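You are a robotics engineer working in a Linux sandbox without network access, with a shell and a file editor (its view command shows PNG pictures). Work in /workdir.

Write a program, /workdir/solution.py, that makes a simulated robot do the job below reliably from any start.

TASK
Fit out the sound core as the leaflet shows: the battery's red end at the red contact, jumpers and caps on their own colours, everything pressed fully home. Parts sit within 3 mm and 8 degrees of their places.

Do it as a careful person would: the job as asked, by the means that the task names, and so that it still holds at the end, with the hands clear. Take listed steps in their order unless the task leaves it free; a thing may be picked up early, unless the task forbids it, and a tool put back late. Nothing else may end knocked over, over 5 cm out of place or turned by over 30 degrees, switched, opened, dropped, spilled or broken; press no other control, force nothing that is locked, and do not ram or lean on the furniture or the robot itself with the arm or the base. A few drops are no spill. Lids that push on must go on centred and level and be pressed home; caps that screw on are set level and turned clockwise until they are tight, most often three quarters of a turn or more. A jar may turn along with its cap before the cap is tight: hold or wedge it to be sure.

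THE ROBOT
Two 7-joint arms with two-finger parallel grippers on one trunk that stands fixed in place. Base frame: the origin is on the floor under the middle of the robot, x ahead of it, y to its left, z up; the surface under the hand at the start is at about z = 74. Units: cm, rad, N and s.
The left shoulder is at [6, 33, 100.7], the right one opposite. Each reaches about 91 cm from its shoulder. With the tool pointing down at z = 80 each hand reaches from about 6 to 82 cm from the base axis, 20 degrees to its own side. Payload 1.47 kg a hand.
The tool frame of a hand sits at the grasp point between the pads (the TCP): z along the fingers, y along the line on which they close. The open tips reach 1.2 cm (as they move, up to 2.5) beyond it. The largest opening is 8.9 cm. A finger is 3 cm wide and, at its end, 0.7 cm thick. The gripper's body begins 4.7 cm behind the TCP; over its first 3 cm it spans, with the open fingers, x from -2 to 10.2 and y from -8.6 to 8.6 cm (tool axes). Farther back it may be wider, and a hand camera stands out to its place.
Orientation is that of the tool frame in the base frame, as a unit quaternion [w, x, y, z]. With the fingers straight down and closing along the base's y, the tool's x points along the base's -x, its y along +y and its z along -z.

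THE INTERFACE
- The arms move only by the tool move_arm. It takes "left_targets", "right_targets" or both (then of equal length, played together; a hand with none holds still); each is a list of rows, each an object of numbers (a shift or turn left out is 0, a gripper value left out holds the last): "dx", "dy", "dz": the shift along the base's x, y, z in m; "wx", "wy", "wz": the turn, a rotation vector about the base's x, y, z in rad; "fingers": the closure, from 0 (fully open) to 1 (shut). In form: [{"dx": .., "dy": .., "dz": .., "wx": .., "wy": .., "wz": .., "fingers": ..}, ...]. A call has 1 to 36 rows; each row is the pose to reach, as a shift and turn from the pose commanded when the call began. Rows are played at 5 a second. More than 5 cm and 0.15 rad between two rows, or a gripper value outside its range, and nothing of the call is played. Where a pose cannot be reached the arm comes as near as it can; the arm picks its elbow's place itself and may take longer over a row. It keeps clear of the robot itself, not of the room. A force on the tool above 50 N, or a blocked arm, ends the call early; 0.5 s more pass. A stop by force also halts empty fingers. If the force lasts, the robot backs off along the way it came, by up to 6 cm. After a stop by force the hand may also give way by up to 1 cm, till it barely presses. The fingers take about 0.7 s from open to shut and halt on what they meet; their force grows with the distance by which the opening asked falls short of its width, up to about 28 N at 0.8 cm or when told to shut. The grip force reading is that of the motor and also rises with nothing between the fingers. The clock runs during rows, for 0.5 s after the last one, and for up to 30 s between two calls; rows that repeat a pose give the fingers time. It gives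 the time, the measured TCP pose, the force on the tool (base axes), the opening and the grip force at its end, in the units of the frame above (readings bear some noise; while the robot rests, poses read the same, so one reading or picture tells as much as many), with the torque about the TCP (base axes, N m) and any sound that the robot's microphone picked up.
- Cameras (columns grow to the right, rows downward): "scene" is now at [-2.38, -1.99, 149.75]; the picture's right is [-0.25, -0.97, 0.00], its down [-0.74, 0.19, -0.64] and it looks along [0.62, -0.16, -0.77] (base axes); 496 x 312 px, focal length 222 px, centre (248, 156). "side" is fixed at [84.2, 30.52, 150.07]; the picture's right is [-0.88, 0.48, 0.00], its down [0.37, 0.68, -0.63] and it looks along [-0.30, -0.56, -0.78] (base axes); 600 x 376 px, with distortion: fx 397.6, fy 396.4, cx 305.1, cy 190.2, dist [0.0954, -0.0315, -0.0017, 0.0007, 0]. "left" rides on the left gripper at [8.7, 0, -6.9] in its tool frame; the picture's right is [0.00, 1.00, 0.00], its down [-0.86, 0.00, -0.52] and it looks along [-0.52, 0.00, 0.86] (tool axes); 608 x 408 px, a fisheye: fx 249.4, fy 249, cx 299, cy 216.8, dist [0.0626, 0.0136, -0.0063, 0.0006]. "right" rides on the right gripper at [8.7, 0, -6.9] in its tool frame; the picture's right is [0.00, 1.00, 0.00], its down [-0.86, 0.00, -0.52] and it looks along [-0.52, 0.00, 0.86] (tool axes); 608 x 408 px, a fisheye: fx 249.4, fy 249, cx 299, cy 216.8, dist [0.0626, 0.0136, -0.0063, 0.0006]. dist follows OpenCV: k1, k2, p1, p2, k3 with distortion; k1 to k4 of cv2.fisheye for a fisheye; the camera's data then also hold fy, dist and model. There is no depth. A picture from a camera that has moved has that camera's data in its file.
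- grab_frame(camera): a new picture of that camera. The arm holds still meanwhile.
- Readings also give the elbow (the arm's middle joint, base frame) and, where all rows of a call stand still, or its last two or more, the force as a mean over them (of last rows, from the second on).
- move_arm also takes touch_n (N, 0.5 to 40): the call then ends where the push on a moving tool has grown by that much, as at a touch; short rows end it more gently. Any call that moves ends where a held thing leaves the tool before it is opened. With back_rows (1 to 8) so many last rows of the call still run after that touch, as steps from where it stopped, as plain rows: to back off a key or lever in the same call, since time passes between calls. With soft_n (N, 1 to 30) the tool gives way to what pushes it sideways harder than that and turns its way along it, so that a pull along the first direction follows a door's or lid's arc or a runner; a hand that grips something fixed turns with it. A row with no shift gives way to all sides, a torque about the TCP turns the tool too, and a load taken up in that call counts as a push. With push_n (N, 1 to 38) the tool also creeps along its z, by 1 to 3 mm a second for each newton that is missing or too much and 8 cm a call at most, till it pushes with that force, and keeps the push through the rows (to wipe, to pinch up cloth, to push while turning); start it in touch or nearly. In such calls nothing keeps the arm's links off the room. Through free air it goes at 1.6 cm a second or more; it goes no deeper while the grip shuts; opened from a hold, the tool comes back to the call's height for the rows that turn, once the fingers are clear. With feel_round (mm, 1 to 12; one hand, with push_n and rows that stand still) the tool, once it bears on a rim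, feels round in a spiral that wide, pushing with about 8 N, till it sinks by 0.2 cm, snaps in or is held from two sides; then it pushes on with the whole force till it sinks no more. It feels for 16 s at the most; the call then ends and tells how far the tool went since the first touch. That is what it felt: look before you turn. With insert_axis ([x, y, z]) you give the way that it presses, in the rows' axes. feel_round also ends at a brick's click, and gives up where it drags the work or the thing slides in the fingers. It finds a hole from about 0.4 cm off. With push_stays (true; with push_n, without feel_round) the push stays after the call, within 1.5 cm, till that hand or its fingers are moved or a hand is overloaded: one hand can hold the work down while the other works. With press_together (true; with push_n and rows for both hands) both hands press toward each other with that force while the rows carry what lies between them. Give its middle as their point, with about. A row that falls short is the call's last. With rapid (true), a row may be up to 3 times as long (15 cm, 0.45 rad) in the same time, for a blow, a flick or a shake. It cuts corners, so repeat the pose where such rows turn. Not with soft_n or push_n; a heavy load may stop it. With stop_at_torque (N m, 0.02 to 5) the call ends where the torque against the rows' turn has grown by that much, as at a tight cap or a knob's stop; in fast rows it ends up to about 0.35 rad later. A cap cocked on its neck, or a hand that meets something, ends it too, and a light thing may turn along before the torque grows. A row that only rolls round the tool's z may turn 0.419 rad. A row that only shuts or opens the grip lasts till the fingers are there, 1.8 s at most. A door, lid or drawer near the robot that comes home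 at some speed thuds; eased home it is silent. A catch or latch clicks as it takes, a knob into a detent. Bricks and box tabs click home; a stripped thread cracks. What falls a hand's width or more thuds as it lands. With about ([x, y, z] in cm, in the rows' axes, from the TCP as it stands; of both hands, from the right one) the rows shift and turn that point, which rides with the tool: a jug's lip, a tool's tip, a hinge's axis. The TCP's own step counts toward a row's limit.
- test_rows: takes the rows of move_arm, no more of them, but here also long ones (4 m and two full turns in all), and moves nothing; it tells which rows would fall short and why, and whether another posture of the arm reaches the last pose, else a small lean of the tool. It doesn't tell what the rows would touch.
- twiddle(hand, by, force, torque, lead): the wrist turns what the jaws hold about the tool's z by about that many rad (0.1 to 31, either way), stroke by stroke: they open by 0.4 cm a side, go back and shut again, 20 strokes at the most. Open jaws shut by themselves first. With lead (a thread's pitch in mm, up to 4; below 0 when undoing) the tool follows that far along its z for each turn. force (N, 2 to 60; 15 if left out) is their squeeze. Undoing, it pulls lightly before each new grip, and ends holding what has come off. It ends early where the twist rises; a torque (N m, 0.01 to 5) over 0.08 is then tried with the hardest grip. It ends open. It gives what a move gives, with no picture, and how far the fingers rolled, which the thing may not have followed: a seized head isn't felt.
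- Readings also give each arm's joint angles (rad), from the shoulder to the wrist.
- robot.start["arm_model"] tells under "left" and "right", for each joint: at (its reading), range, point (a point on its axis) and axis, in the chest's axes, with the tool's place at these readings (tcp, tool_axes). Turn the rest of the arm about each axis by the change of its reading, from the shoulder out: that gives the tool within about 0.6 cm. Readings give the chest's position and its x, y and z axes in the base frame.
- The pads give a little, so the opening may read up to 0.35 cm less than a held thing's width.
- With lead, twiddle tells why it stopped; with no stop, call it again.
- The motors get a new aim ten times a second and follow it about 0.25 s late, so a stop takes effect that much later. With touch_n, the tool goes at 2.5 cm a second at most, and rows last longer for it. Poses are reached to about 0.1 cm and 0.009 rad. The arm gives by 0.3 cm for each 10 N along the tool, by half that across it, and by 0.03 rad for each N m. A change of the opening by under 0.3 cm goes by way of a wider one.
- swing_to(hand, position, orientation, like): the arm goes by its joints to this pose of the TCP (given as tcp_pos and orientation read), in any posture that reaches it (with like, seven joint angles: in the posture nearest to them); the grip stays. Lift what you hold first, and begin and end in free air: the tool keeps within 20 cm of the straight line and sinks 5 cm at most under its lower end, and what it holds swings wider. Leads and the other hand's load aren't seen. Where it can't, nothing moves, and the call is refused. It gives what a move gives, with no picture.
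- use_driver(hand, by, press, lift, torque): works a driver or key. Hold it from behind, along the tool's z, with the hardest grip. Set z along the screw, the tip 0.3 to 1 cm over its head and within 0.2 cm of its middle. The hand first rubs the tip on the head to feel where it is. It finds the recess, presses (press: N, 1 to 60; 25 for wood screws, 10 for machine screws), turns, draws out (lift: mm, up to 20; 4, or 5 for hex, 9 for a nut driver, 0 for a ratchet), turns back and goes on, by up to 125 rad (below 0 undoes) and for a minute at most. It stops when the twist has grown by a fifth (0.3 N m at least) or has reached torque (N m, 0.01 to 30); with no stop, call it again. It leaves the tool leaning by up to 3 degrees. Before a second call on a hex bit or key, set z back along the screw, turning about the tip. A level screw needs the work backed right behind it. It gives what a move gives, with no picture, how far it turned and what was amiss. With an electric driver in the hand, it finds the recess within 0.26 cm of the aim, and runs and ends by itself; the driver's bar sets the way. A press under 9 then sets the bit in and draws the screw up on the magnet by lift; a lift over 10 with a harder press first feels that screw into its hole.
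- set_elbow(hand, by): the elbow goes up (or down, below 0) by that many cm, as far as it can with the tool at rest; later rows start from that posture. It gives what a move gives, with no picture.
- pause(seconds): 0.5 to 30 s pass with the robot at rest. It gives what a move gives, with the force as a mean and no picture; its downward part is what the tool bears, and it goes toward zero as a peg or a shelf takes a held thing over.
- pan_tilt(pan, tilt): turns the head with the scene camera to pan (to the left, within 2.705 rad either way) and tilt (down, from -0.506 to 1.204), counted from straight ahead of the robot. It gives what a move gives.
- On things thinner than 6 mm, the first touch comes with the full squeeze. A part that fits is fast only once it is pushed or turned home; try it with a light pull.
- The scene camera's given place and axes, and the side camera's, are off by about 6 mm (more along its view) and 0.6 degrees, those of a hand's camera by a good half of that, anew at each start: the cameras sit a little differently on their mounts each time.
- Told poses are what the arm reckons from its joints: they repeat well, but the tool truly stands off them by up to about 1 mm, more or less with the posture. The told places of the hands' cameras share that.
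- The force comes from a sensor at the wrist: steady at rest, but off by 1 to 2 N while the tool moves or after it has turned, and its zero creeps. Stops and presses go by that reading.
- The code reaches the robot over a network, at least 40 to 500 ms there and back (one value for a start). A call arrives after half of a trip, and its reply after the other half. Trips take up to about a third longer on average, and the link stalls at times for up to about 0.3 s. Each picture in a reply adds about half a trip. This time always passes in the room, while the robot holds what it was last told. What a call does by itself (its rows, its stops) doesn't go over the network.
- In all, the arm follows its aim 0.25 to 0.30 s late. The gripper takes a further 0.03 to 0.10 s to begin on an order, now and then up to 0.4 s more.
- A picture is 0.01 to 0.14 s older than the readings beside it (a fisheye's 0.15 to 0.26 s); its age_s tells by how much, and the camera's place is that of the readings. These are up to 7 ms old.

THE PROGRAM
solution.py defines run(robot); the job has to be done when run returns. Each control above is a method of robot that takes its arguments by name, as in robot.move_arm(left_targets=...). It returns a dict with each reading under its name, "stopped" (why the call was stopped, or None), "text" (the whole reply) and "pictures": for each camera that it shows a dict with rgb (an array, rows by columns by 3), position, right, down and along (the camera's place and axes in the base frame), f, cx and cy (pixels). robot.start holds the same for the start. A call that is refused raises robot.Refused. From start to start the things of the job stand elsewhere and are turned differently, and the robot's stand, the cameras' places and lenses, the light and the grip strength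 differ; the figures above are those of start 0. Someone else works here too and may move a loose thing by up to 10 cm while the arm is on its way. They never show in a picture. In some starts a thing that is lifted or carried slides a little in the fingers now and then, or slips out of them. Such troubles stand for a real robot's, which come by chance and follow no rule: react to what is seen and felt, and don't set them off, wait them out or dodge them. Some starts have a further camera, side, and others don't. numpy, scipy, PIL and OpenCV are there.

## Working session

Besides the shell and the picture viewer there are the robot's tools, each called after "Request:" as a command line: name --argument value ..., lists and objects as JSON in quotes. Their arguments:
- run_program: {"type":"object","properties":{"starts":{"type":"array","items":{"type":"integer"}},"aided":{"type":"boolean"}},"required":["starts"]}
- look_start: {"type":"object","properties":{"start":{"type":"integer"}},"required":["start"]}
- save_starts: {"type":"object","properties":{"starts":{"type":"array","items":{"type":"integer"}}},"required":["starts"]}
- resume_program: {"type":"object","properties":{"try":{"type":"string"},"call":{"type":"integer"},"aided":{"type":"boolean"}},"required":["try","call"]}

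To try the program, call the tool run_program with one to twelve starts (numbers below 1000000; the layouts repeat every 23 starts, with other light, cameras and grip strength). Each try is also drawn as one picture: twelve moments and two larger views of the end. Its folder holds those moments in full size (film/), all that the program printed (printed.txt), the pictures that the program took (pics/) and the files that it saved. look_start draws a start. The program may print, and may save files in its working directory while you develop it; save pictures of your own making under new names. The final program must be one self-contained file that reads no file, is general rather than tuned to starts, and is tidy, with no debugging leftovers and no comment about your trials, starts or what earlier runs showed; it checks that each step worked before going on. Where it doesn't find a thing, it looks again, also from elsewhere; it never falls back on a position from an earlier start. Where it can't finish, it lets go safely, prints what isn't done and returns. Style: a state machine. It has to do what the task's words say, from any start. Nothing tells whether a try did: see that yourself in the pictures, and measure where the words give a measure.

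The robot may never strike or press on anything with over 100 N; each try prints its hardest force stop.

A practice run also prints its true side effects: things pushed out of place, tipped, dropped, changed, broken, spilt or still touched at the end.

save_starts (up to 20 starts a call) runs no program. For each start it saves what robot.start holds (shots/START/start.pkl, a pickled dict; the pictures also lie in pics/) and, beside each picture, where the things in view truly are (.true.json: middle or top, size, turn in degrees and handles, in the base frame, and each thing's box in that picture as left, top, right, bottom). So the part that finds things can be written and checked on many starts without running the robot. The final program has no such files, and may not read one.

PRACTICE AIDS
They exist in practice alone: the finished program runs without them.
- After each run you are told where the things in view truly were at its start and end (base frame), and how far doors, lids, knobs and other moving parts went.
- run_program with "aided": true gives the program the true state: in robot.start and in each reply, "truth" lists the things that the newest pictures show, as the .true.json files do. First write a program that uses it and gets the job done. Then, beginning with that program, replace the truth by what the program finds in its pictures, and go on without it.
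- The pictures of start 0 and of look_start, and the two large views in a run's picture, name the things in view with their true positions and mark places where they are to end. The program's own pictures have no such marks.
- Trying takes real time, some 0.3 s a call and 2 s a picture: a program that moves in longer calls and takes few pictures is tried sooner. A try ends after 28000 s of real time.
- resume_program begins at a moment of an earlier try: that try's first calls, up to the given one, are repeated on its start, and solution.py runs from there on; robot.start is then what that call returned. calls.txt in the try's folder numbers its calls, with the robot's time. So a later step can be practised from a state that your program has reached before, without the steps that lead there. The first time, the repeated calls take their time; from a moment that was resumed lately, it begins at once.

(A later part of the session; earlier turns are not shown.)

View /workdir/pics/a.png

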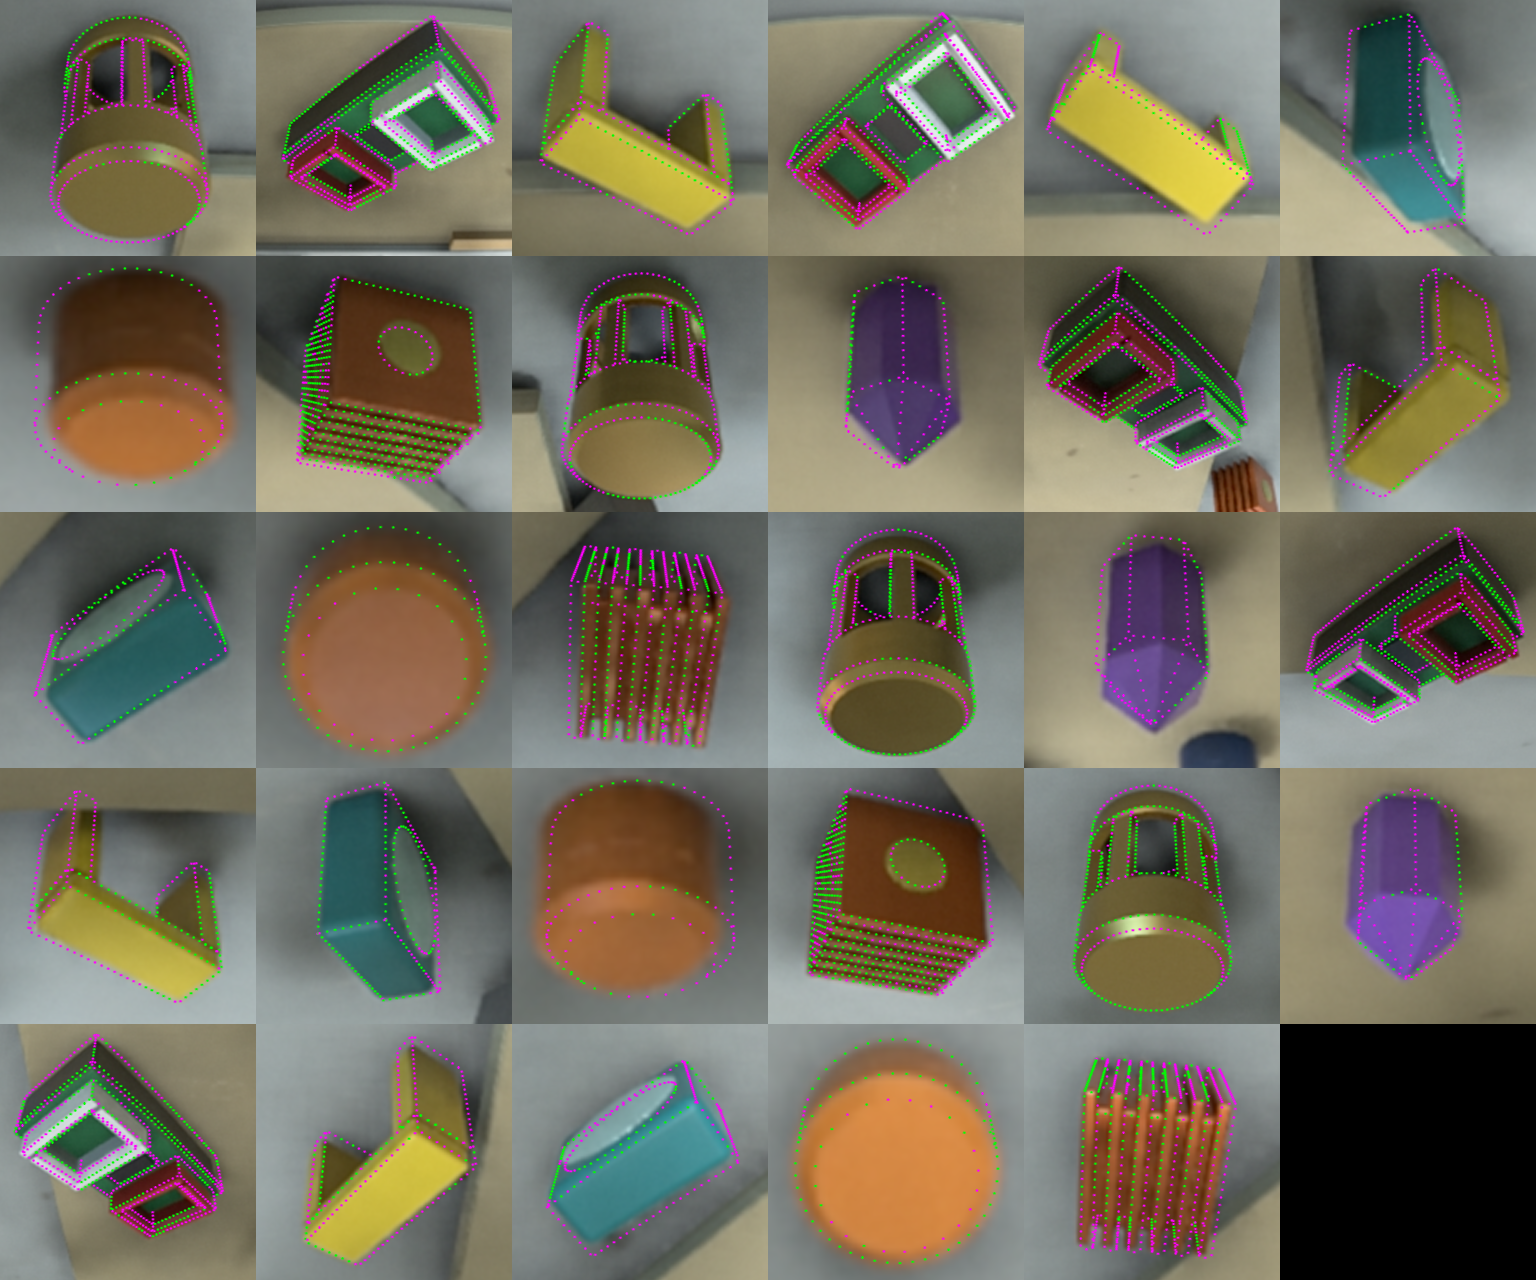

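```bash
cd /workdir; ls; ls dev src runs; cat src/10_base.py src/20_mesh.py src/30_view.py
```

```text
dev
pics
runs
shots
solution.py
src
start0
tab.py
dev:
armlib.py
cal0.py
eng.py
geo.py
kin.py
model_run.py
models0.py
mounts.pkl

runs:
002_start1
004_start0
005_start0
006_start0
006_start16
006_start19
006_start2
006_start8
006_start9

src:
10_base.py
20_mesh.py
30_view.py
"""Fits out the sound core in the leaflet's order.

Lengths are in cm and poses are 4 x 4 matrices in the base frame. A part's own frame lies in the middle
of its underside as it is fitted, with x along the spine from the speaker towards the lens.
"""
import itertools

import cv2
import numpy as np
from scipy.spatial import cKDTree
from scipy.spatial.transform import Rotation

X, Y, Z = np.eye(3)
HANDS = ('left', 'right')


# ---------------------------------------------------------------- poses

def unit(v):
    return v / np.maximum(np.linalg.norm(v, axis=-1, keepdims=True), 1e-12)


def pose(R=np.eye(3), at=(0, 0, 0)):
    R, at = np.asarray(R, float), np.asarray(at, float)
    T = np.zeros(np.broadcast_shapes(R.shape[:-2], at.shape[:-1]) + (4, 4))
    T[..., :3, :3], T[..., :3, 3], T[..., 3, 3] = R, at, 1
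    return T


def shift(x=0., y=0., z=0.):
    return pose(at=(x, y, z))


def turn(axis, degrees):
    return pose(Rotation.from_rotvec(np.radians(np.asarray(degrees, float))[..., None] * axis).as_matrix())


def inv(T):
    R = np.swapaxes(T[..., :3, :3], -1, -2)
    return pose(R, -(R @ T[..., :3, 3:])[..., 0])


def apply(T, points):
    """Moves one point or a list of points by one pose or by each of many poses."""
    points = np.asarray(points)
    moved = points @ np.swapaxes(T[..., :3, :3], -1, -2)
    return moved + (T[..., :3, 3] if points.ndim == 1 else T[..., None, :3, 3])


def twist(delta, about=(0, 0, 0)):
    """The motion of a shift delta[:3] and a turn delta[3:] round the point `about`."""
    delta, about = np.asarray(delta, float), np.asarray(about, float)
    R = Rotation.from_rotvec(delta[..., 3:]).as_matrix()
    return pose(R, about + delta[..., :3] - (R @ about[..., None])[..., 0])


def untwist(T, about=(0, 0, 0)):
    about = np.asarray(about, float)
    return np.r_[apply(T, about) - about, Rotation.from_matrix(T[:3, :3]).as_rotvec()]


def angle_between(A, B):
    """The turn from one pose to another, in degrees."""
    trace = np.einsum('...ij,...ij->...', A[..., :3, :3], B[..., :3, :3])
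    return np.degrees(np.arccos(np.clip((trace - 1) / 2, -1, 1)))


def swing_onto(a, b):
    """The least turn that takes the direction a to the direction b."""
    axis = np.cross(a, b)
    if np.linalg.norm(axis) < 1e-9:
        axis = np.cross(a, X if abs(a[0]) < 0.9 else Y)
    return turn(unit(axis), np.degrees(np.arccos(np.clip(np.dot(a, b), -1, 1))))


# ---------------------------------------------------------------- shapes

class Solid:
    """A surface through a series of rings: from the underside outwards, up, and in again over the top."""

    def __init__(self, rings, paint, rounding=0.):
        self.rings, self.rounding = np.asarray(rings, float), rounding
        self.paint = [paint] * (len(rings) - 1) if isinstance(paint, str) else paint

    def moved(self, T):
        return Solid(apply(T, self.rings), self.paint, self.rounding)


def frame(profile, paint, at=(0, 0), rounding=0.):
    """A rectangular solid; the profile lists half length, half width and height."""
    rings = [[(at[0] + i * a, at[1] + j * b, z) for i, j in ((1, -1), (1, 1), (-1, 1), (-1, -1))]
             for a, b, z in profile]
    return Solid(rings, paint, rounding)


def box(length, width, low, high, paint, at=(0, 0), rounding=0.):
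    a, b = length / 2, width / 2
    return frame([(0, 0, low), (a, b, low), (a, b, high), (0, 0, high)], paint, at, rounding)


def lathe(profile, paint, at=(0, 0), sides=24):
    """A round solid; the profile lists radius and height."""
    a = np.arange(sides) * 2 * np.pi / sides
    return Solid([np.c_[at[0] + r * np.cos(a), at[1] + r * np.sin(a), np.full(sides, z)] for r, z in profile], paint)


def pocket(length, width, low, high, wall, lead, paint, x):
    """Four walls round a hollow of that length and width, with a lead-in at their top."""
    a, b = length / 2, width / 2
    return frame([(a, b, low), (a + wall, b + wall, low), (a + wall, b + wall, high), (a + lead, b + lead, high),
                  (a, b, high - lead), (a, b, low)], paint, (x, 0))


class Shape:
    """Solids as faces to hide things behind, with points along their edges and over their surface."""

    def __init__(self, solids, spacing=0.12, grain=0.2):
        quads, paints, edges = [], [], []
        for solid in solids:
            r, s = solid.rings, np.roll(solid.rings, -1, 1)
            faces = np.stack([r[:-1], s[:-1], s[1:], r[1:]], 2)
            normals = unit(np.cross(faces[:, :, 2] - faces[:, :, 0], faces[:, :, 3] - faces[:, :, 1]))
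            quads.append(faces.reshape(-1, 4, 3))
            paints += [p for p in solid.paint for _ in r[0]]
            for k, j in np.ndindex(normals.shape[:2]):
                pairs = [(r[k + 1, j], normals[k, j - 1], False)]
                if k:
                    pairs.append((s[k, j], normals[k - 1, j], solid.paint[k] != solid.paint[k - 1]))
                for end, other, border in pairs:
                    bend = normals[k, j] @ other
                    if border or bend < 0.9999:
                        edges.append(np.r_[r[k, j], end, normals[k, j], other, border or bend < 0.85, solid.rounding])
        self.quads, self.paints, self.lines = np.concatenate(quads), np.array(paints), np.array(edges)
        areas = np.cross(self.quads[:, 2] - self.quads[:, 0], self.quads[:, 3] - self.quads[:, 1]) / 2
        self.normals = unit(areas)
        self.corners = np.unique(self.quads.reshape(-1, 3).round(4), axis=0)
        self.low, self.high = self.corners.min(0), self.corners.max(0)
        self.middle = (self.low + self.high) / 2
        self.radius = np.linalg.norm(self.corners - self.middle, axis=1).max()
        self.sample_edges(spacing)
        self.sample_surface(np.linalg.norm(areas, axis=1), grain)

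    def sample_edges(self, spacing):
        lengths = np.linalg.norm(self.lines[:, 3:6] - self.lines[:, :3], axis=1)
        counts = np.maximum(1, np.round(lengths / spacing)).astype(int)
        self.line_of = np.repeat(np.arange(len(counts)), counts)
        self.share = np.concatenate([(np.arange(n) + 0.5) / n for n in counts])
        line = self.lines[self.line_of]
        self.along = unit(line[:, 3:6] - line[:, :3])
        self.sides = line[:, 6:12].reshape(-1, 2, 3)
        self.crease, self.rounding = line[:, 12] > 0, line[:, 13]
        self.edge = line[:, :3] + self.share[:, None] * (line[:, 3:6] - line[:, :3])
        self.span = (lengths / counts)[self.line_of]

    def sample_surface(self, areas, grain):
        count = int(areas.sum() / grain ** 2)
        steps = np.arange(count) + 0.5
        face = np.searchsorted(np.cumsum(areas), steps / count * areas.sum())
        q = self.quads[face]
        w0, w1 = np.linalg.norm(q[:, 1] - q[:, 0], axis=1), np.linalg.norm(q[:, 2] - q[:, 3], axis=1)
        u, t = steps * 0.7548776662 % 1, steps * 0.5698402910 % 1
        v = t * (w0 + w1) / (w0 + np.sqrt((1 - t) * w0 ** 2 + t * w1 ** 2) + 1e-12)
        weights = np.c_[(1 - u) * (1 - v), u * (1 - v), u * v, (1 - u) * v]
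        self.skin = np.einsum('nk,nki->ni', weights, q)
        self.skin_normal, self.skin_paint, self.skin_area = self.normals[face], self.paints[face], grain ** 2
        cloud = np.r_[self.corners, self.edge[self.crease], self.skin]
        self.cloud = cloud[np.unique(np.floor(cloud / grain + 0.37), axis=0, return_index=True)[1]]

    def hides(self, eye, points, slack=0.03):
        """Which of the points lie behind this shape as seen from the eye (all in the shape's frame)."""
        height = np.einsum('fi,fi->f', eye - self.quads[:, 0], self.normals)
        hidden = np.zeros(len(points), bool)
        rays = (points - eye).astype(np.float32)
        to_middle = self.middle - eye
        near = np.flatnonzero(np.linalg.norm(np.cross(unit(rays), to_middle), axis=1) < self.radius)
        quads = self.quads[height > 0] - eye
        if len(near) and len(quads):
            rays = rays[near]
            inside = rays @ self.normals[height > 0].T.astype(np.float32) + height[height > 0] < -slack
            for k in range(4):
                inside &= rays @ np.cross(quads[:, k], quads[:, k - 3]).T.astype(np.float32) <= 1e-6
            hidden[near] = inside.any(1)
        return hidden

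    def outline(self, eye):
        """The edge points that show from the eye: index, place, and the way in which their picture moves."""
        facing = np.einsum('nki,ni->nk', self.sides, unit(eye - self.edge)) > 0
        rim = facing[:, 0] != facing[:, 1]
        index = np.flatnonzero(rim | (facing[:, 0] & self.crease))
        index = index[~self.hides(eye, self.edge[index])]
        at, outward, rim = self.edge[index], self.sides[index].sum(1), rim[index]
        across = unit(np.cross(eye - at, self.along[index]))
        across *= np.where(np.einsum('ni,ni->n', across, outward) < 0, -1, 1)[:, None]
        at = at + self.rounding[index, None] * (np.where(rim[:, None], across, unit(outward)) - outward)
        return index, at, across, rim


# ---------------------------------------------------------------- pictures

class View:
    """One picture with its camera; `mount` is how far that camera truly stands off its told place."""

    def __init__(self, picture, mount=np.eye(4), hand=None, hiders=()):
        self.rgb = np.asarray(picture['rgb'], np.float32)
        self.focal = np.array([picture['f'], picture.get('fy', picture['f'])])
        self.centre = np.array([picture['cx'], picture['cy']])
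        self.fisheye = picture.get('model') == 'fisheye'
        self.dist = picture.get('dist')
        axes = np.array([picture['right'], picture['down'], picture['along']], float).T
        self.told = pose(Rotation.from_matrix(axes).as_matrix(), picture['position'])
        self.hand, self.hiders = hand, list(hiders)
        self.set_mount(mount)

    def set_mount(self, mount):
        self.pose = self.told @ mount
        self.eye = self.pose[:3, 3]

    def project(self, points):
        c = (points - self.eye) @ self.pose[:3, :3]
        if not self.fisheye:
            return self.centre + self.focal * c[..., :2] / np.maximum(c[..., 2:], 1e-3)
        r = np.maximum(np.hypot(c[..., 0], c[..., 1]), 1e-9)
        a = np.arctan2(r, c[..., 2])
        k, a2 = self.dist, a * a
        bent = a * (1 + a2 * (k[0] + a2 * (k[1] + a2 * (k[2] + a2 * k[3]))))
        return self.centre + self.focal * c[..., :2] * (bent / r)[..., None]

    def holds(self, pixels, border=6):
        """Whether pixels lie in the picture, inside the lens circle and off the gripper's housing."""
        u, v = pixels[..., 0], pixels[..., 1]
        height, width = self.rgb.shape[:2]
        inside = (u > border) & (v > border) & (u < width - border) & (v < height - border)
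        if self.fisheye:
            inside &= np.hypot(u - self.centre[0], v - self.centre[1]) < 1.12 * self.focal[0] - border
            inside &= v < self.centre[1] + 0.58 * self.focal[1] - border
        return inside

    def sample(self, pixels, image=None):
        flat = pixels.reshape(len(pixels), -1, 2).astype(np.float32)
        image = self.rgb if image is None else image
        found = cv2.remap(image, flat, None, cv2.INTER_CUBIC, borderMode=cv2.BORDER_REPLICATE)
        return found.reshape(pixels.shape[:-1] + image.shape[2:])

    def clear(self, points, hiders=()):
        """Which points show in the picture, with the fingers and the given shapes in the way."""
        seen = self.holds(self.project(points))
        for shape, T in itertools.chain(self.hiders, hiders):
            back = inv(T)
            seen[seen] = ~shape.hides(apply(back, self.eye), apply(back, points[seen]), 0.06)
        return seen


class Edges:
    """A shape's edges in one picture, each point with the colour steps that were found across it."""

    def __init__(self, view, shape, T, reach, hiders=(), keep=None):
        index, at, across, rim = shape.outline(apply(inv(T), view.eye))
        at, across, along = apply(T, at), across @ T[:3, :3].T, shape.along[index] @ T[:3, :3].T
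        seen = np.ones(len(at), bool) if keep is None else keep(at)
        seen[seen] = view.clear(at[seen], hiders)
        self.view, self.index, self.at, self.rim = view, index[seen], at[seen], rim[seen]
        self.pixels = view.project(self.at)
        normal = (view.project(self.at + 0.01 * across[seen]) - self.pixels) / 0.01
        tangent = (view.project(self.at + 0.01 * along[seen]) - self.pixels) / 0.01
        self.gain = across[seen] * np.linalg.norm(normal, axis=1, keepdims=True)
        self.weight = np.minimum(1, shape.span[self.index] * np.linalg.norm(tangent, axis=1) / 3)
        self.normal = unit(normal)
        self.steps, self.strength = np.zeros((2, len(self.at), 4))
        if len(self.at):
            self.find_steps(unit(tangent), reach)

    def find_steps(self, tangent, reach):
        offsets = np.arange(-reach - 1, reach + 1.1, 0.5)
        line = self.pixels[:, None] + offsets[:, None] * self.normal[:, None]
        strips = [self.view.sample(line + k * tangent[:, None]) for k in (-1.2, 0, 1.2)]
        colour = sum(strips) / 3

        def contrast(change, level):
            grey = change.mean(-1, keepdims=True)
            return np.linalg.norm(grey + 1.5 * (change - grey), axis=-1) / (level.mean(-1) + 40)

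        slope = contrast(colour[:, 2:] - colour[:, :-2], colour[:, 1:-1])
        sideways = contrast(strips[2] - strips[0], colour)[:, 2:-2] / 2.4
        before, here, after = slope[:, :-2], slope[:, 1:-1], slope[:, 2:]
        top = (here > before) & (here >= after)
        place = offsets[2:-2] + 0.25 * (before - after) / np.minimum(before + after - 2 * here, -1e-9) * top
        size = np.maximum(here - 1.5 * sideways, 0) * top
        best = np.argsort(-size, axis=1)[:, :4]
        size = np.take_along_axis(size, best, 1)
        self.steps = np.take_along_axis(place, best, 1)
        self.strength = size ** 2 / (size ** 2 + 0.035 ** 2) * (0.6 + 0.4 * size / (size[:, :1] + 1e-9))

    def motion(self, about):
        """How far each point moves across its edge, in pixels, with a twist round `about`."""
        return np.hstack([self.gain, np.cross(self.at - about, self.gain)])

    def agreement(self, blur=0.8):
        return (self.strength * np.exp(-0.5 * (self.steps / blur) ** 2)).max(1, initial=0)


def settle(J, edges, stiffness, blurs, pull=None):
    """The change of the unknowns that lays the edges on their colour steps, and what is known of it."""
    steps, strength, weight = (np.concatenate([getattr(e, k) for e in edges]) for k in ('steps', 'strength', 'weight'))
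    pull = np.zeros(J.shape[1]) if pull is None else pull
    delta, known = np.zeros(J.shape[1]), stiffness
    for blur in blurs:
        for _ in range(3):
            odds = strength * np.exp(-0.5 * ((steps - (J @ delta)[:, None]) / blur) ** 2)
            odds *= (weight / (odds.sum(1) + 0.15) / max(blur, 1) ** 2)[:, None]
            known = (J.T * odds.sum(1)) @ J + stiffness
            delta = np.linalg.solve(known, J.T @ (odds * steps).sum(1) + stiffness @ pull)
    return delta, known


def spread(shifts, degrees):
    """The stiffness of a pose that is known to within those shifts and turns."""
    return np.diag(1 / np.r_[np.broadcast_to(shifts, 3), np.radians(np.broadcast_to(degrees, 3))] ** 2)


def fit(views, shape, T, stiffness, hiders=(), reaches=(5, 3, 2), keep=None):
    """Refines a pose on the edges in the pictures; gives it with the share of its edges that were found."""
    first = T
    for reach in reaches:
        about = apply(T, shape.middle)
        edges = [Edges(view, shape, T, reach, hiders, keep) for view in views]
        J = np.vstack([e.motion(about) for e in edges])
        delta, _ = settle(J, edges, stiffness, (reach / 2.5, reach / 3.5), untwist(first @ inv(T), about))
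        T = twist(delta, about) @ T
    edges = [Edges(view, shape, T, 2, hiders, keep) for view in views]
    weight = np.concatenate([e.weight * np.where(e.rim, 1, 0.5) for e in edges])
    return T, weight @ np.concatenate([e.agreement() for e in edges]) / max(weight.sum(), 5)
```

```bash
cd /workdir; cat dev/eng.py dev/models0.py dev/cal0.py dev/kin.py dev/armlib.py dev/geo.py
```

```text
import sys,glob,json,pickle,time,os
sys.path.insert(0,'/workdir/dev')
import geo
from geo import save
for f in sorted(glob.glob('/workdir/src/*.py')): exec(compile(open(f).read(),f,'exec'))
np.set_printoptions(precision=3,suppress=True,linewidth=170)
def truth(s):
    seen={}
    for f in sorted(glob.glob(f'/workdir/shots/{s}/pics/*.true.json')):
        for t in json.load(open(f))['things']: seen[(t['name'],tuple(t['centre']))]=t
    return list(seen.values())
def overlay(view,items,centre,half,n=256,hiders=(),gamma=.8):
    c=view.project(np.asarray(centre,float)); k=half*249/np.linalg.norm(centre-view.eye); s=n/(2*k)
    A=np.array([[s,0,n/2-s*c[0]],[0,s,n/2-s*c[1]]])
    im=cv2.warpAffine(view.rgb,A,(n,n),flags=cv2.INTER_CUBIC); im=(255*(np.clip(im,0,255)/255)**gamma).astype(np.uint8)
    for shape,T in items:
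        e=Edges(view,shape,T,2,hiders); a=e.agreement()
        for p,g in zip(e.pixels@A[:,:2].T+A[:,2],a):
            cv2.circle(im,(int(p[0]*16),int(p[1]*16)),10,(0,255,0) if g>.4 else (255,0,255),-1,cv2.LINE_AA,4)
    return im
def sheet(ims,cols,fn):
    ims=list(ims)+[np.zeros_like(ims[0])]*(-len(ims)%cols)
    save(fn,np.vstack([np.hstack(ims[i:i+cols]) for i in range(0,len(ims),cols)]))
def disc_x(r,x,z,paint,t=0.01):
    return [lathe([(0,x-t),(r,x-t),(r,x+t),(0,x+t)],paint).moved(shift(z=z)@turn(Y,s)) for s in (90,-90)]
M={}
def reg(name,**P):
    def d(f): M[name]=(f,P); return f
    return d
@reg('speaker',L=1.2,W=2.6,rd=0.15,r=1.15,r2=0.42)
def _(L,W,rd,r,r2): return [box(L,W,0,W,'black',rounding=rd)]+[lathe([(r+.01,L/2),(r,L/2+.01),(r2,L/2+.01),(0,L/2+.01)],['cone','cone','steel']).moved(shift(z=W/2)@turn(Y,s)) for s in(90,-90)]
@reg('lens block',L=1.1,W=2.6,rd=0.15,r=1.05)
def _(L,W,rd,r): return [box(L,W,0,W,'teal',rounding=rd)]+[lathe([(r+.02,L/2),(r,L/2),(0,L/2)],['teal','glass']).moved(shift(z=W/2)@turn(Y,s)) for s in(90,-90)]
@reg('copper light module',L=2.0,W=2.4,t=0.18,c=1.6,r=0.45)
def _(L,W,t,c,r): return [box(t,W,0,W,'copper',(x,0)) for x in np.linspace(-L/2+t/2,L/2-t/2,6)]+[box(L-t,c,(W-c)/2,(W+c)/2,'copper')]+[lathe([(r+.02,L/2),(r,L/2),(0,L/2)],['copper','yellow']).moved(shift(z=W/2)@turn(Y,s)) for s in(90,-90)]
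@reg('purple crystal',r=0.68,h=1.8,H=2.6)
def _(r,h,H): return [lathe([(0,0),(r,0),(r,h),(0,H)],'purple',sides=6)]
@reg('crystal cage',r=1.4,ri=1.05,h1=0.8,h2=2.8,H=3.9,c=0.15,bw=0.4,b0=1.1,b1=1.35)
def _(r,ri,h1,h2,H,c,bw,b0,b1): return [lathe([(ri,h1),(ri,.1),(ri+.1,0),(r,0),(r,h1),(ri,h1)],'brass'),lathe([(0,h2),(r,h2),(r,H-c),(r-c,H),(0,H)],'brass')]+[box(b1-b0,bw,h1,h2,'brass',((b0+b1)/2,0)).moved(turn(Z,a)) for a in range(0,360,60)]
@reg('green battery',L=6.5,r=0.9,red=1.2,r2=0.4)
def _(L,r,red,r2): return [lathe([(0,-L/2),(r,-L/2),(r,L/2-red),(r,L/2),(r2,L/2),(0,L/2)],['green','green','red','red','steel']).moved(shift(z=r)@turn(Y,90))]
@reg('battery clip',L=1.0,W=2.7,H=2.3,t=0.35,tt=0.35)
def _(L,W,H,t,tt): return [box(L,W,H-tt,H,'yellow')]+[box(L,t,0,H-tt,'yellow',(0,s*(W-t)/2)) for s in(1,-1)]
@reg('sound card',L=4.8,W=2.4,h0=1.1,h1=1.3,H=1.9,xs=1.35,a=1.05,b=1.45,wall=0.3,lead=0.12,cl=0.7,cw=1.2)
def _(L,W,h0,h1,H,xs,a,b,wall,lead,cl,cw): return [frame([(0,0,0),(L/2,W/2,0),(L/2,W/2,h0),(L/2,W/2,h1),(0,0,h1)],['black','black','green','green']),pocket(a,b,h1,H,wall,lead,'red',-xs),pocket(a,b,h1,H,wall,lead,'white',xs),box(cl,cw,h1,h1+.1,'black')]
@reg('red jumper',L=1.2,W=1.6,H=1.95,h=0.7,a=1.0,b=1.4,rd=0.08)
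def _(L,W,H,h,a,b,rd): return [box(L,W,h,H,'red',rounding=rd),box(a,b,0,h,'red')]
@reg('cutoff pin',r=0.7,h=0.9,H=2.1,rs=0.28,c=0.12)
def _(r,h,H,rs,c): return [lathe([(0,0),(rs-.08,0),(rs,.08),(rs,h),(r,h),(r,H-c),(r-c,H),(0,H)],'steel')]
@reg('switch block',L=4.0,W=2.2,h=1.5,H=2.3,xs=1.1,r=0.75,rs=0.3,rd=0.08)
def _(L,W,h,H,xs,r,rs,rd): return [box(L,W,0,h,'slate',rounding=rd)]+[lathe([(r+.02,h),(r,h),(rs,h),(rs,H-.08),(rs-.08,H),(0,H)],['slate']+[p]*4,(x,0)) for p,x in(('orange',-xs),('blue',xs))]
@reg('orange button cap',r=0.75,H=1.2,c=0.15,rh=0.32,lead=0.1)
def _(r,H,c,rh,lead): return [lathe([(0,.8),(rh,.8),(rh,lead),(rh+lead,0),(r,0),(r,H-c),(r-c,H),(0,H)],'orange')]
M['blue button cap']=M['orange button cap']
def build(name,**over):
    f,P=M[name]; return Shape(f(**{**P,**over}))
from eng import *
exec(open('/workdir/dev/models0.py').read())
def true_pose(t,shape):
    R=turn(Z,t['yaw']); return shift(*t['centre'])@R@shift(*-shape.middle)
out={}
for s in (0,2,9):
  V=geo.views(s); TT=truth(s)
  for h in('left','right'):
    obs=[]
    for v in V:
        if v['hand']!=h or v['name'] not in M: continue
        t=[t for t in TT if np.allclose(t['centre'],v['centre'])][0]
        if t['tilt'] or 'pin' in t['name']: continue
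        sh=build(t['name']); obs.append((View(v),sh,true_pose(t,sh)))
    if not obs: continue
    mount=np.eye(4)
    for reach in (14,12,8,6,4,3,2):
        E=[];J=[]
        for v,sh,T in obs:
            v.set_mount(mount); e=Edges(v,sh,T,reach); E.append(e)
            m=-e.motion(v.eye); R=v.pose[:3,:3]; J.append(np.hstack([m[:,:3]@R,m[:,3:]@R]))
        d,k=settle(np.vstack(J),E,spread(.5,.5),(reach/2.5,reach/3.5),-untwist(mount))
        mount=mount@twist(d)
    u=untwist(mount); print(s,h,len(obs),u[:3],np.degrees(u[3:]),np.mean(np.concatenate([e.agreement() for e in E]))); out[s,h]=mount
    if (s,h)==(0,'right'): sheet([overlay(v,[(sh,T)],apply(T,sh.middle),sh.radius*1.1) for v,sh,T in obs[::2]][:30],6,'/workdir/pics/a.png')
pickle.dump(out,open('/workdir/dev/mounts.pkl','wb'))
class Chain:
    """Forward and inverse kinematics of one arm, for many postures at once."""
    def __init__(self, start, hand):
        model = start['arm_model'][hand]
        axes = np.array(start['chest axes'], float).T
        origin = np.array(start['chest position'], float)
        self.at = np.array(model['at'])
        self.low, self.high = np.array(model['range']).T
        self.points = np.array(model['point']) @ axes.T + origin
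        self.axes = np.array(model['axis']) @ axes.T
        self.axes /= np.linalg.norm(self.axes, axis=1, keepdims=True)
        self.tcp = axes @ model['tcp'] + origin
        self.tool = Rot.from_matrix(axes @ np.array(model['tool_axes']).T).as_matrix()
        self.cross = np.array([np.cross(np.eye(3), a) for a in self.axes])

    def forward(self, q):
        d = np.atleast_2d(q) - self.at
        R = np.broadcast_to(np.eye(3), (len(d), 3, 3))
        t = np.zeros((len(d), 3))
        points, axes = [], []
        for j in range(7):
            points.append(R @ self.points[j] + t)
            axes.append(R @ self.axes[j])
            K = self.cross[j]
            R = R @ (np.eye(3) + np.sin(d[:, j, None, None]) * K + (1 - np.cos(d[:, j, None, None])) * (K @ K))
            t = points[-1] - R @ self.points[j]
        return R @ self.tcp + t, R @ self.tool, np.stack(points, 1), np.stack(axes, 1)

    def error(self, q, p, R):
        at, turned, points, axes = self.forward(q)
        e = np.hstack([(p - at) / 30, Rot.from_matrix(R @ turned.transpose(0, 2, 1)).as_rotvec()])
        J = np.concatenate([np.cross(axes, at[:, None] - points) / 30, axes], 2).transpose(0, 2, 1)
        return e, J

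    def inverse(self, p, R, seed=None):
        """Elbow-up joint angles for tool poses, and whether each pose is reached."""
        p, R = np.atleast_2d(p), np.reshape(R, (-1, 3, 3))
        if seed is None:
            wrist = p - 24 * R[:, :, 2] - self.points[0]
            q = np.tile([0, 0.3, 0, 1.5, 0, 1.3, 0.], (len(p), 1))
            q[:, 0] = np.arctan2(wrist[:, 1], wrist[:, 0]) * self.axes[0, 2]
        else:
            q = np.array(np.broadcast_to(seed, (len(p), 7)), float)
        ease = np.array([1, 1, 0.5, 1, 1, 1, 1.])
        for i in range(40):
            e, J = self.error(q, p, R)
            if i == 0 and seed is None:
                q[:, 6] = np.einsum('ni,ni->n', e[:, 3:], J[:, 3:, 6])
                continue
            back = np.zeros_like(q)
            if i < 30:
                back[:, 2] = -0.3 * q[:, 2]
            Jw = J * ease
            lack = e - np.einsum('nij,nj->ni', J, back)
            step = back + ease * np.einsum('nij,ni->nj', Jw, np.linalg.solve(Jw @ Jw.transpose(0, 2, 1) + 2e-3 * np.eye(6), lack[..., None])[..., 0])
            q += step / np.maximum(1, np.abs(step).max(1, keepdims=True) / 0.4)
            q[:, :6] = np.clip(q[:, :6], self.low[:6] + 0.05, self.high[:6] - 0.05)
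            q[:, 3] = np.maximum(q[:, 3], 0.55)
        q[:, 6] = (q[:, 6] + np.pi) % (2 * np.pi) - np.pi
        e, _ = self.error(q, p, R)
        return q, (np.abs(e).max(1) < 0.004) & (np.abs(q[:, 6]) < self.high[6] - 0.1)
import numpy as np, cv2, time, pickle
from scipy.spatial.transform import Rotation as Rot
DOWN=np.diag([-1.,1.,-1.])
def rot(ax,deg): return Rot.from_rotvec(np.radians(deg)*np.eye(3)['xyz'.index(ax)]).as_matrix()
def q2R(q): return Rot.from_quat([q[1],q[2],q[3],q[0]]).as_matrix()
def R2q(R):
    x,y,z,w=Rot.from_matrix(R).as_quat(); return [w,x,y,z]
CAM=np.array([8.7,0,-6.9]); LOOK=np.array([-0.516,0,0.8566])
class Bot:
    def __init__(s,robot): s.r=robot; s.last=robot.start
    def pose(s,h): return np.array(s.last[h+'_tcp_pos'],float), q2R(s.last[h+'_orientation'])
    def rows(s,h,p,R,fingers=None,step=3.0,astep=0.14):
        p0,R0=s.pose(h); d=np.asarray(p,float)-p0; w=Rot.from_matrix(R@R0.T).as_rotvec()
        n=int(max(1,np.ceil(np.linalg.norm(d)/step),np.ceil(np.linalg.norm(w)/astep)))
        out=[]
        for i in range(1,n+1):
            k=i/n; r=dict(dx=d[0]*k/100,dy=d[1]*k/100,dz=d[2]*k/100,wx=w[0]*k,wy=w[1]*k,wz=w[2]*k)
            if fingers is not None: r['fingers']=fingers
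            out.append({a:float(b) for a,b in r.items()})
        return out
    def go(s,h,p,R,fingers=None,step=3.0,**kw):
        while True:
            rows=s.rows(h,p,R,fingers,step)
            s.last=s.r.move_arm(**{h+'_targets':rows[:36]},**kw)
            if len(rows)<=36 or s.last['stopped']: break
        q,Q=s.pose(h)
        print(h,'go',np.round(p,2),'err',np.round(q-p,2),np.round(np.degrees(Rot.from_matrix(Q@R.T).as_rotvec()),2),s.last['stopped'],list(s.last.get('pictures',{})),'t',s.last['clock'],'q',s.last[h+'_joint angles'])
        return s.last
    def look(s,h,target,R,dist,**kw):
        cam=np.asarray(target,float)-R@LOOK*dist
        return s.go(h,cam-R@CAM,R,**kw)
    def pic(s,h):
        r=s.r.grab_frame(camera=h); return r['pictures'][h]
    def swing(s,h,p,R):
        if not hasattr(s,'ch'): s.ch={k:Chain(s.r.start,k) for k in('left','right')}
        q,ok=s.ch[h].inverse(p,R)
        if not ok[0]: print('no ik',h,np.round(p,1),q.round(2)); return None
        t0=s.last['clock']
        try: s.last=s.r.swing_to(hand=h,position=[float(v) for v in p],orientation=[float(v) for v in R2q(R)],like=[float(v) for v in q[0]])
        except s.r.Refused as e: print('refused',e); return None
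        a,Q=s.pose(h)
        print(h,'swing',np.round(p,1),'err',np.round(a-p,2),np.round(np.degrees(Rot.from_matrix(Q@R.T).as_rotvec()),2),s.last['stopped'],'dt',round(s.last['clock']-t0,1),'dq',np.round(s.last[h+'_joint angles']-q[0],2))
        return s.last
    def fingers(s,h,f,n=4):
        s.last=s.r.move_arm(**{h+'_targets':[{'fingers':f}]*n}); print('fingers',f,s.last[h+'_opening'],s.last[h+'_finger_force'])
import numpy as np, json, cv2, pickle
def load(path):
    d=json.load(open(path.replace('.png','.json')))
    for k in ('position','right','down','along','dist'):
        if k in d: d[k]=np.array(d[k],float)
    d['rgb']=cv2.imread(path)[:,:,::-1].copy()
    return d
def Rc(p): return np.array([p['right'],p['down'],p['along']],float)
def project(p,X):
    X=np.asarray(X,float); c=(X-p['position'])@Rc(p).T
    fx=p['f']; fy=p.get('fy',fx)
    if p.get('model')=='fisheye':
        r=np.hypot(c[...,0],c[...,1]); th=np.arctan2(r,c[...,2]); k=p['dist']; t2=th*th
        td=th*(1+t2*(k[0]+t2*(k[1]+t2*(k[2]+t2*k[3])))); s=td/np.maximum(r,1e-9)
        return np.stack([p['cx']+fx*s*c[...,0],p['cy']+fy*s*c[...,1]],-1)
    x=c[...,0]/c[...,2]; y=c[...,1]/c[...,2]
    if p.get('model')=='radial':
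        k1,k2,p1,p2,k3=p['dist']; r2=x*x+y*y; s=1+r2*(k1+r2*(k2+r2*k3))
        x,y=x*s+2*p1*x*y+p2*(r2+2*x*x), y*s+p1*(r2+2*y*y)+2*p2*x*y
    return np.stack([p['cx']+fx*x,p['cy']+fy*y],-1)
def rays(p,uv):
    uv=np.asarray(uv,float); fx=p['f']; fy=p.get('fy',fx)
    x=(uv[...,0]-p['cx'])/fx; y=(uv[...,1]-p['cy'])/fy
    if p.get('model')=='fisheye':
        td=np.hypot(x,y); th=td.copy(); k=p['dist']
        for _ in range(8):
            t2=th*th
            th=th-(th*(1+t2*(k[0]+t2*(k[1]+t2*(k[2]+t2*k[3]))))-td)/(1+t2*(3*k[0]+t2*(5*k[1]+t2*(7*k[2]+t2*9*k[3]))))
        s=np.sin(th)/np.maximum(td,1e-9); c=np.stack([x*s,y*s,np.cos(th)],-1)
    else:
        if p.get('model')=='radial':
            q=cv2.undistortPoints(np.stack([x,y],-1).reshape(-1,1,2),np.eye(3),np.array(p['dist'])).reshape(uv.shape); x,y=q[...,0],q[...,1]
        c=np.stack([x,y,np.ones_like(x)],-1); c/=np.linalg.norm(c,axis=-1,keepdims=True)
    return c@Rc(p)
def onz(p,uv,z):
    d=rays(p,uv); return p['position']+d*((z-p['position'][2])/d[...,2])[...,None]
def tri(ps,uvs):
    A=np.zeros((3,3)); b=np.zeros(3)
    for p,uv in zip(ps,uvs):
        d=rays(p,np.array([uv]))[0]; M=np.eye(3)-np.outer(d,d); A+=M; b+=M@p['position']
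    return np.linalg.solve(A,b)
def plane_view(p,o,eu,ev,w,h,res):
    u,v=np.meshgrid(np.arange(int(w*res))/res,np.arange(int(h*res))/res)
    X=np.asarray(o,float)+u[...,None]*np.asarray(eu,float)+v[...,None]*np.asarray(ev,float)
    m=project(p,X).astype(np.float32)
    return cv2.remap(p['rgb'],m[...,0],m[...,1],cv2.INTER_CUBIC)
def save(fn,rgb): cv2.imwrite(fn,np.ascontiguousarray(rgb[:,:,::-1]))
def start(s): return pickle.load(open(f'/workdir/shots/{s}/start.pkl','rb'))
def pinhole(p,T,half,n,up=(0,0,1)):
    a=np.asarray(T,float)-p['position']; a/=np.linalg.norm(a)
    r=np.cross(a,up); r/=np.linalg.norm(r); d=np.cross(a,r)
    return plane_view(p,np.asarray(T)-half*(r+d),r,d,2*half,2*half,n/(2*half)+1e-9)
def views(s): return pickle.load(open(f'/workdir/runs/006_start{s}/views.pkl','rb'))
```

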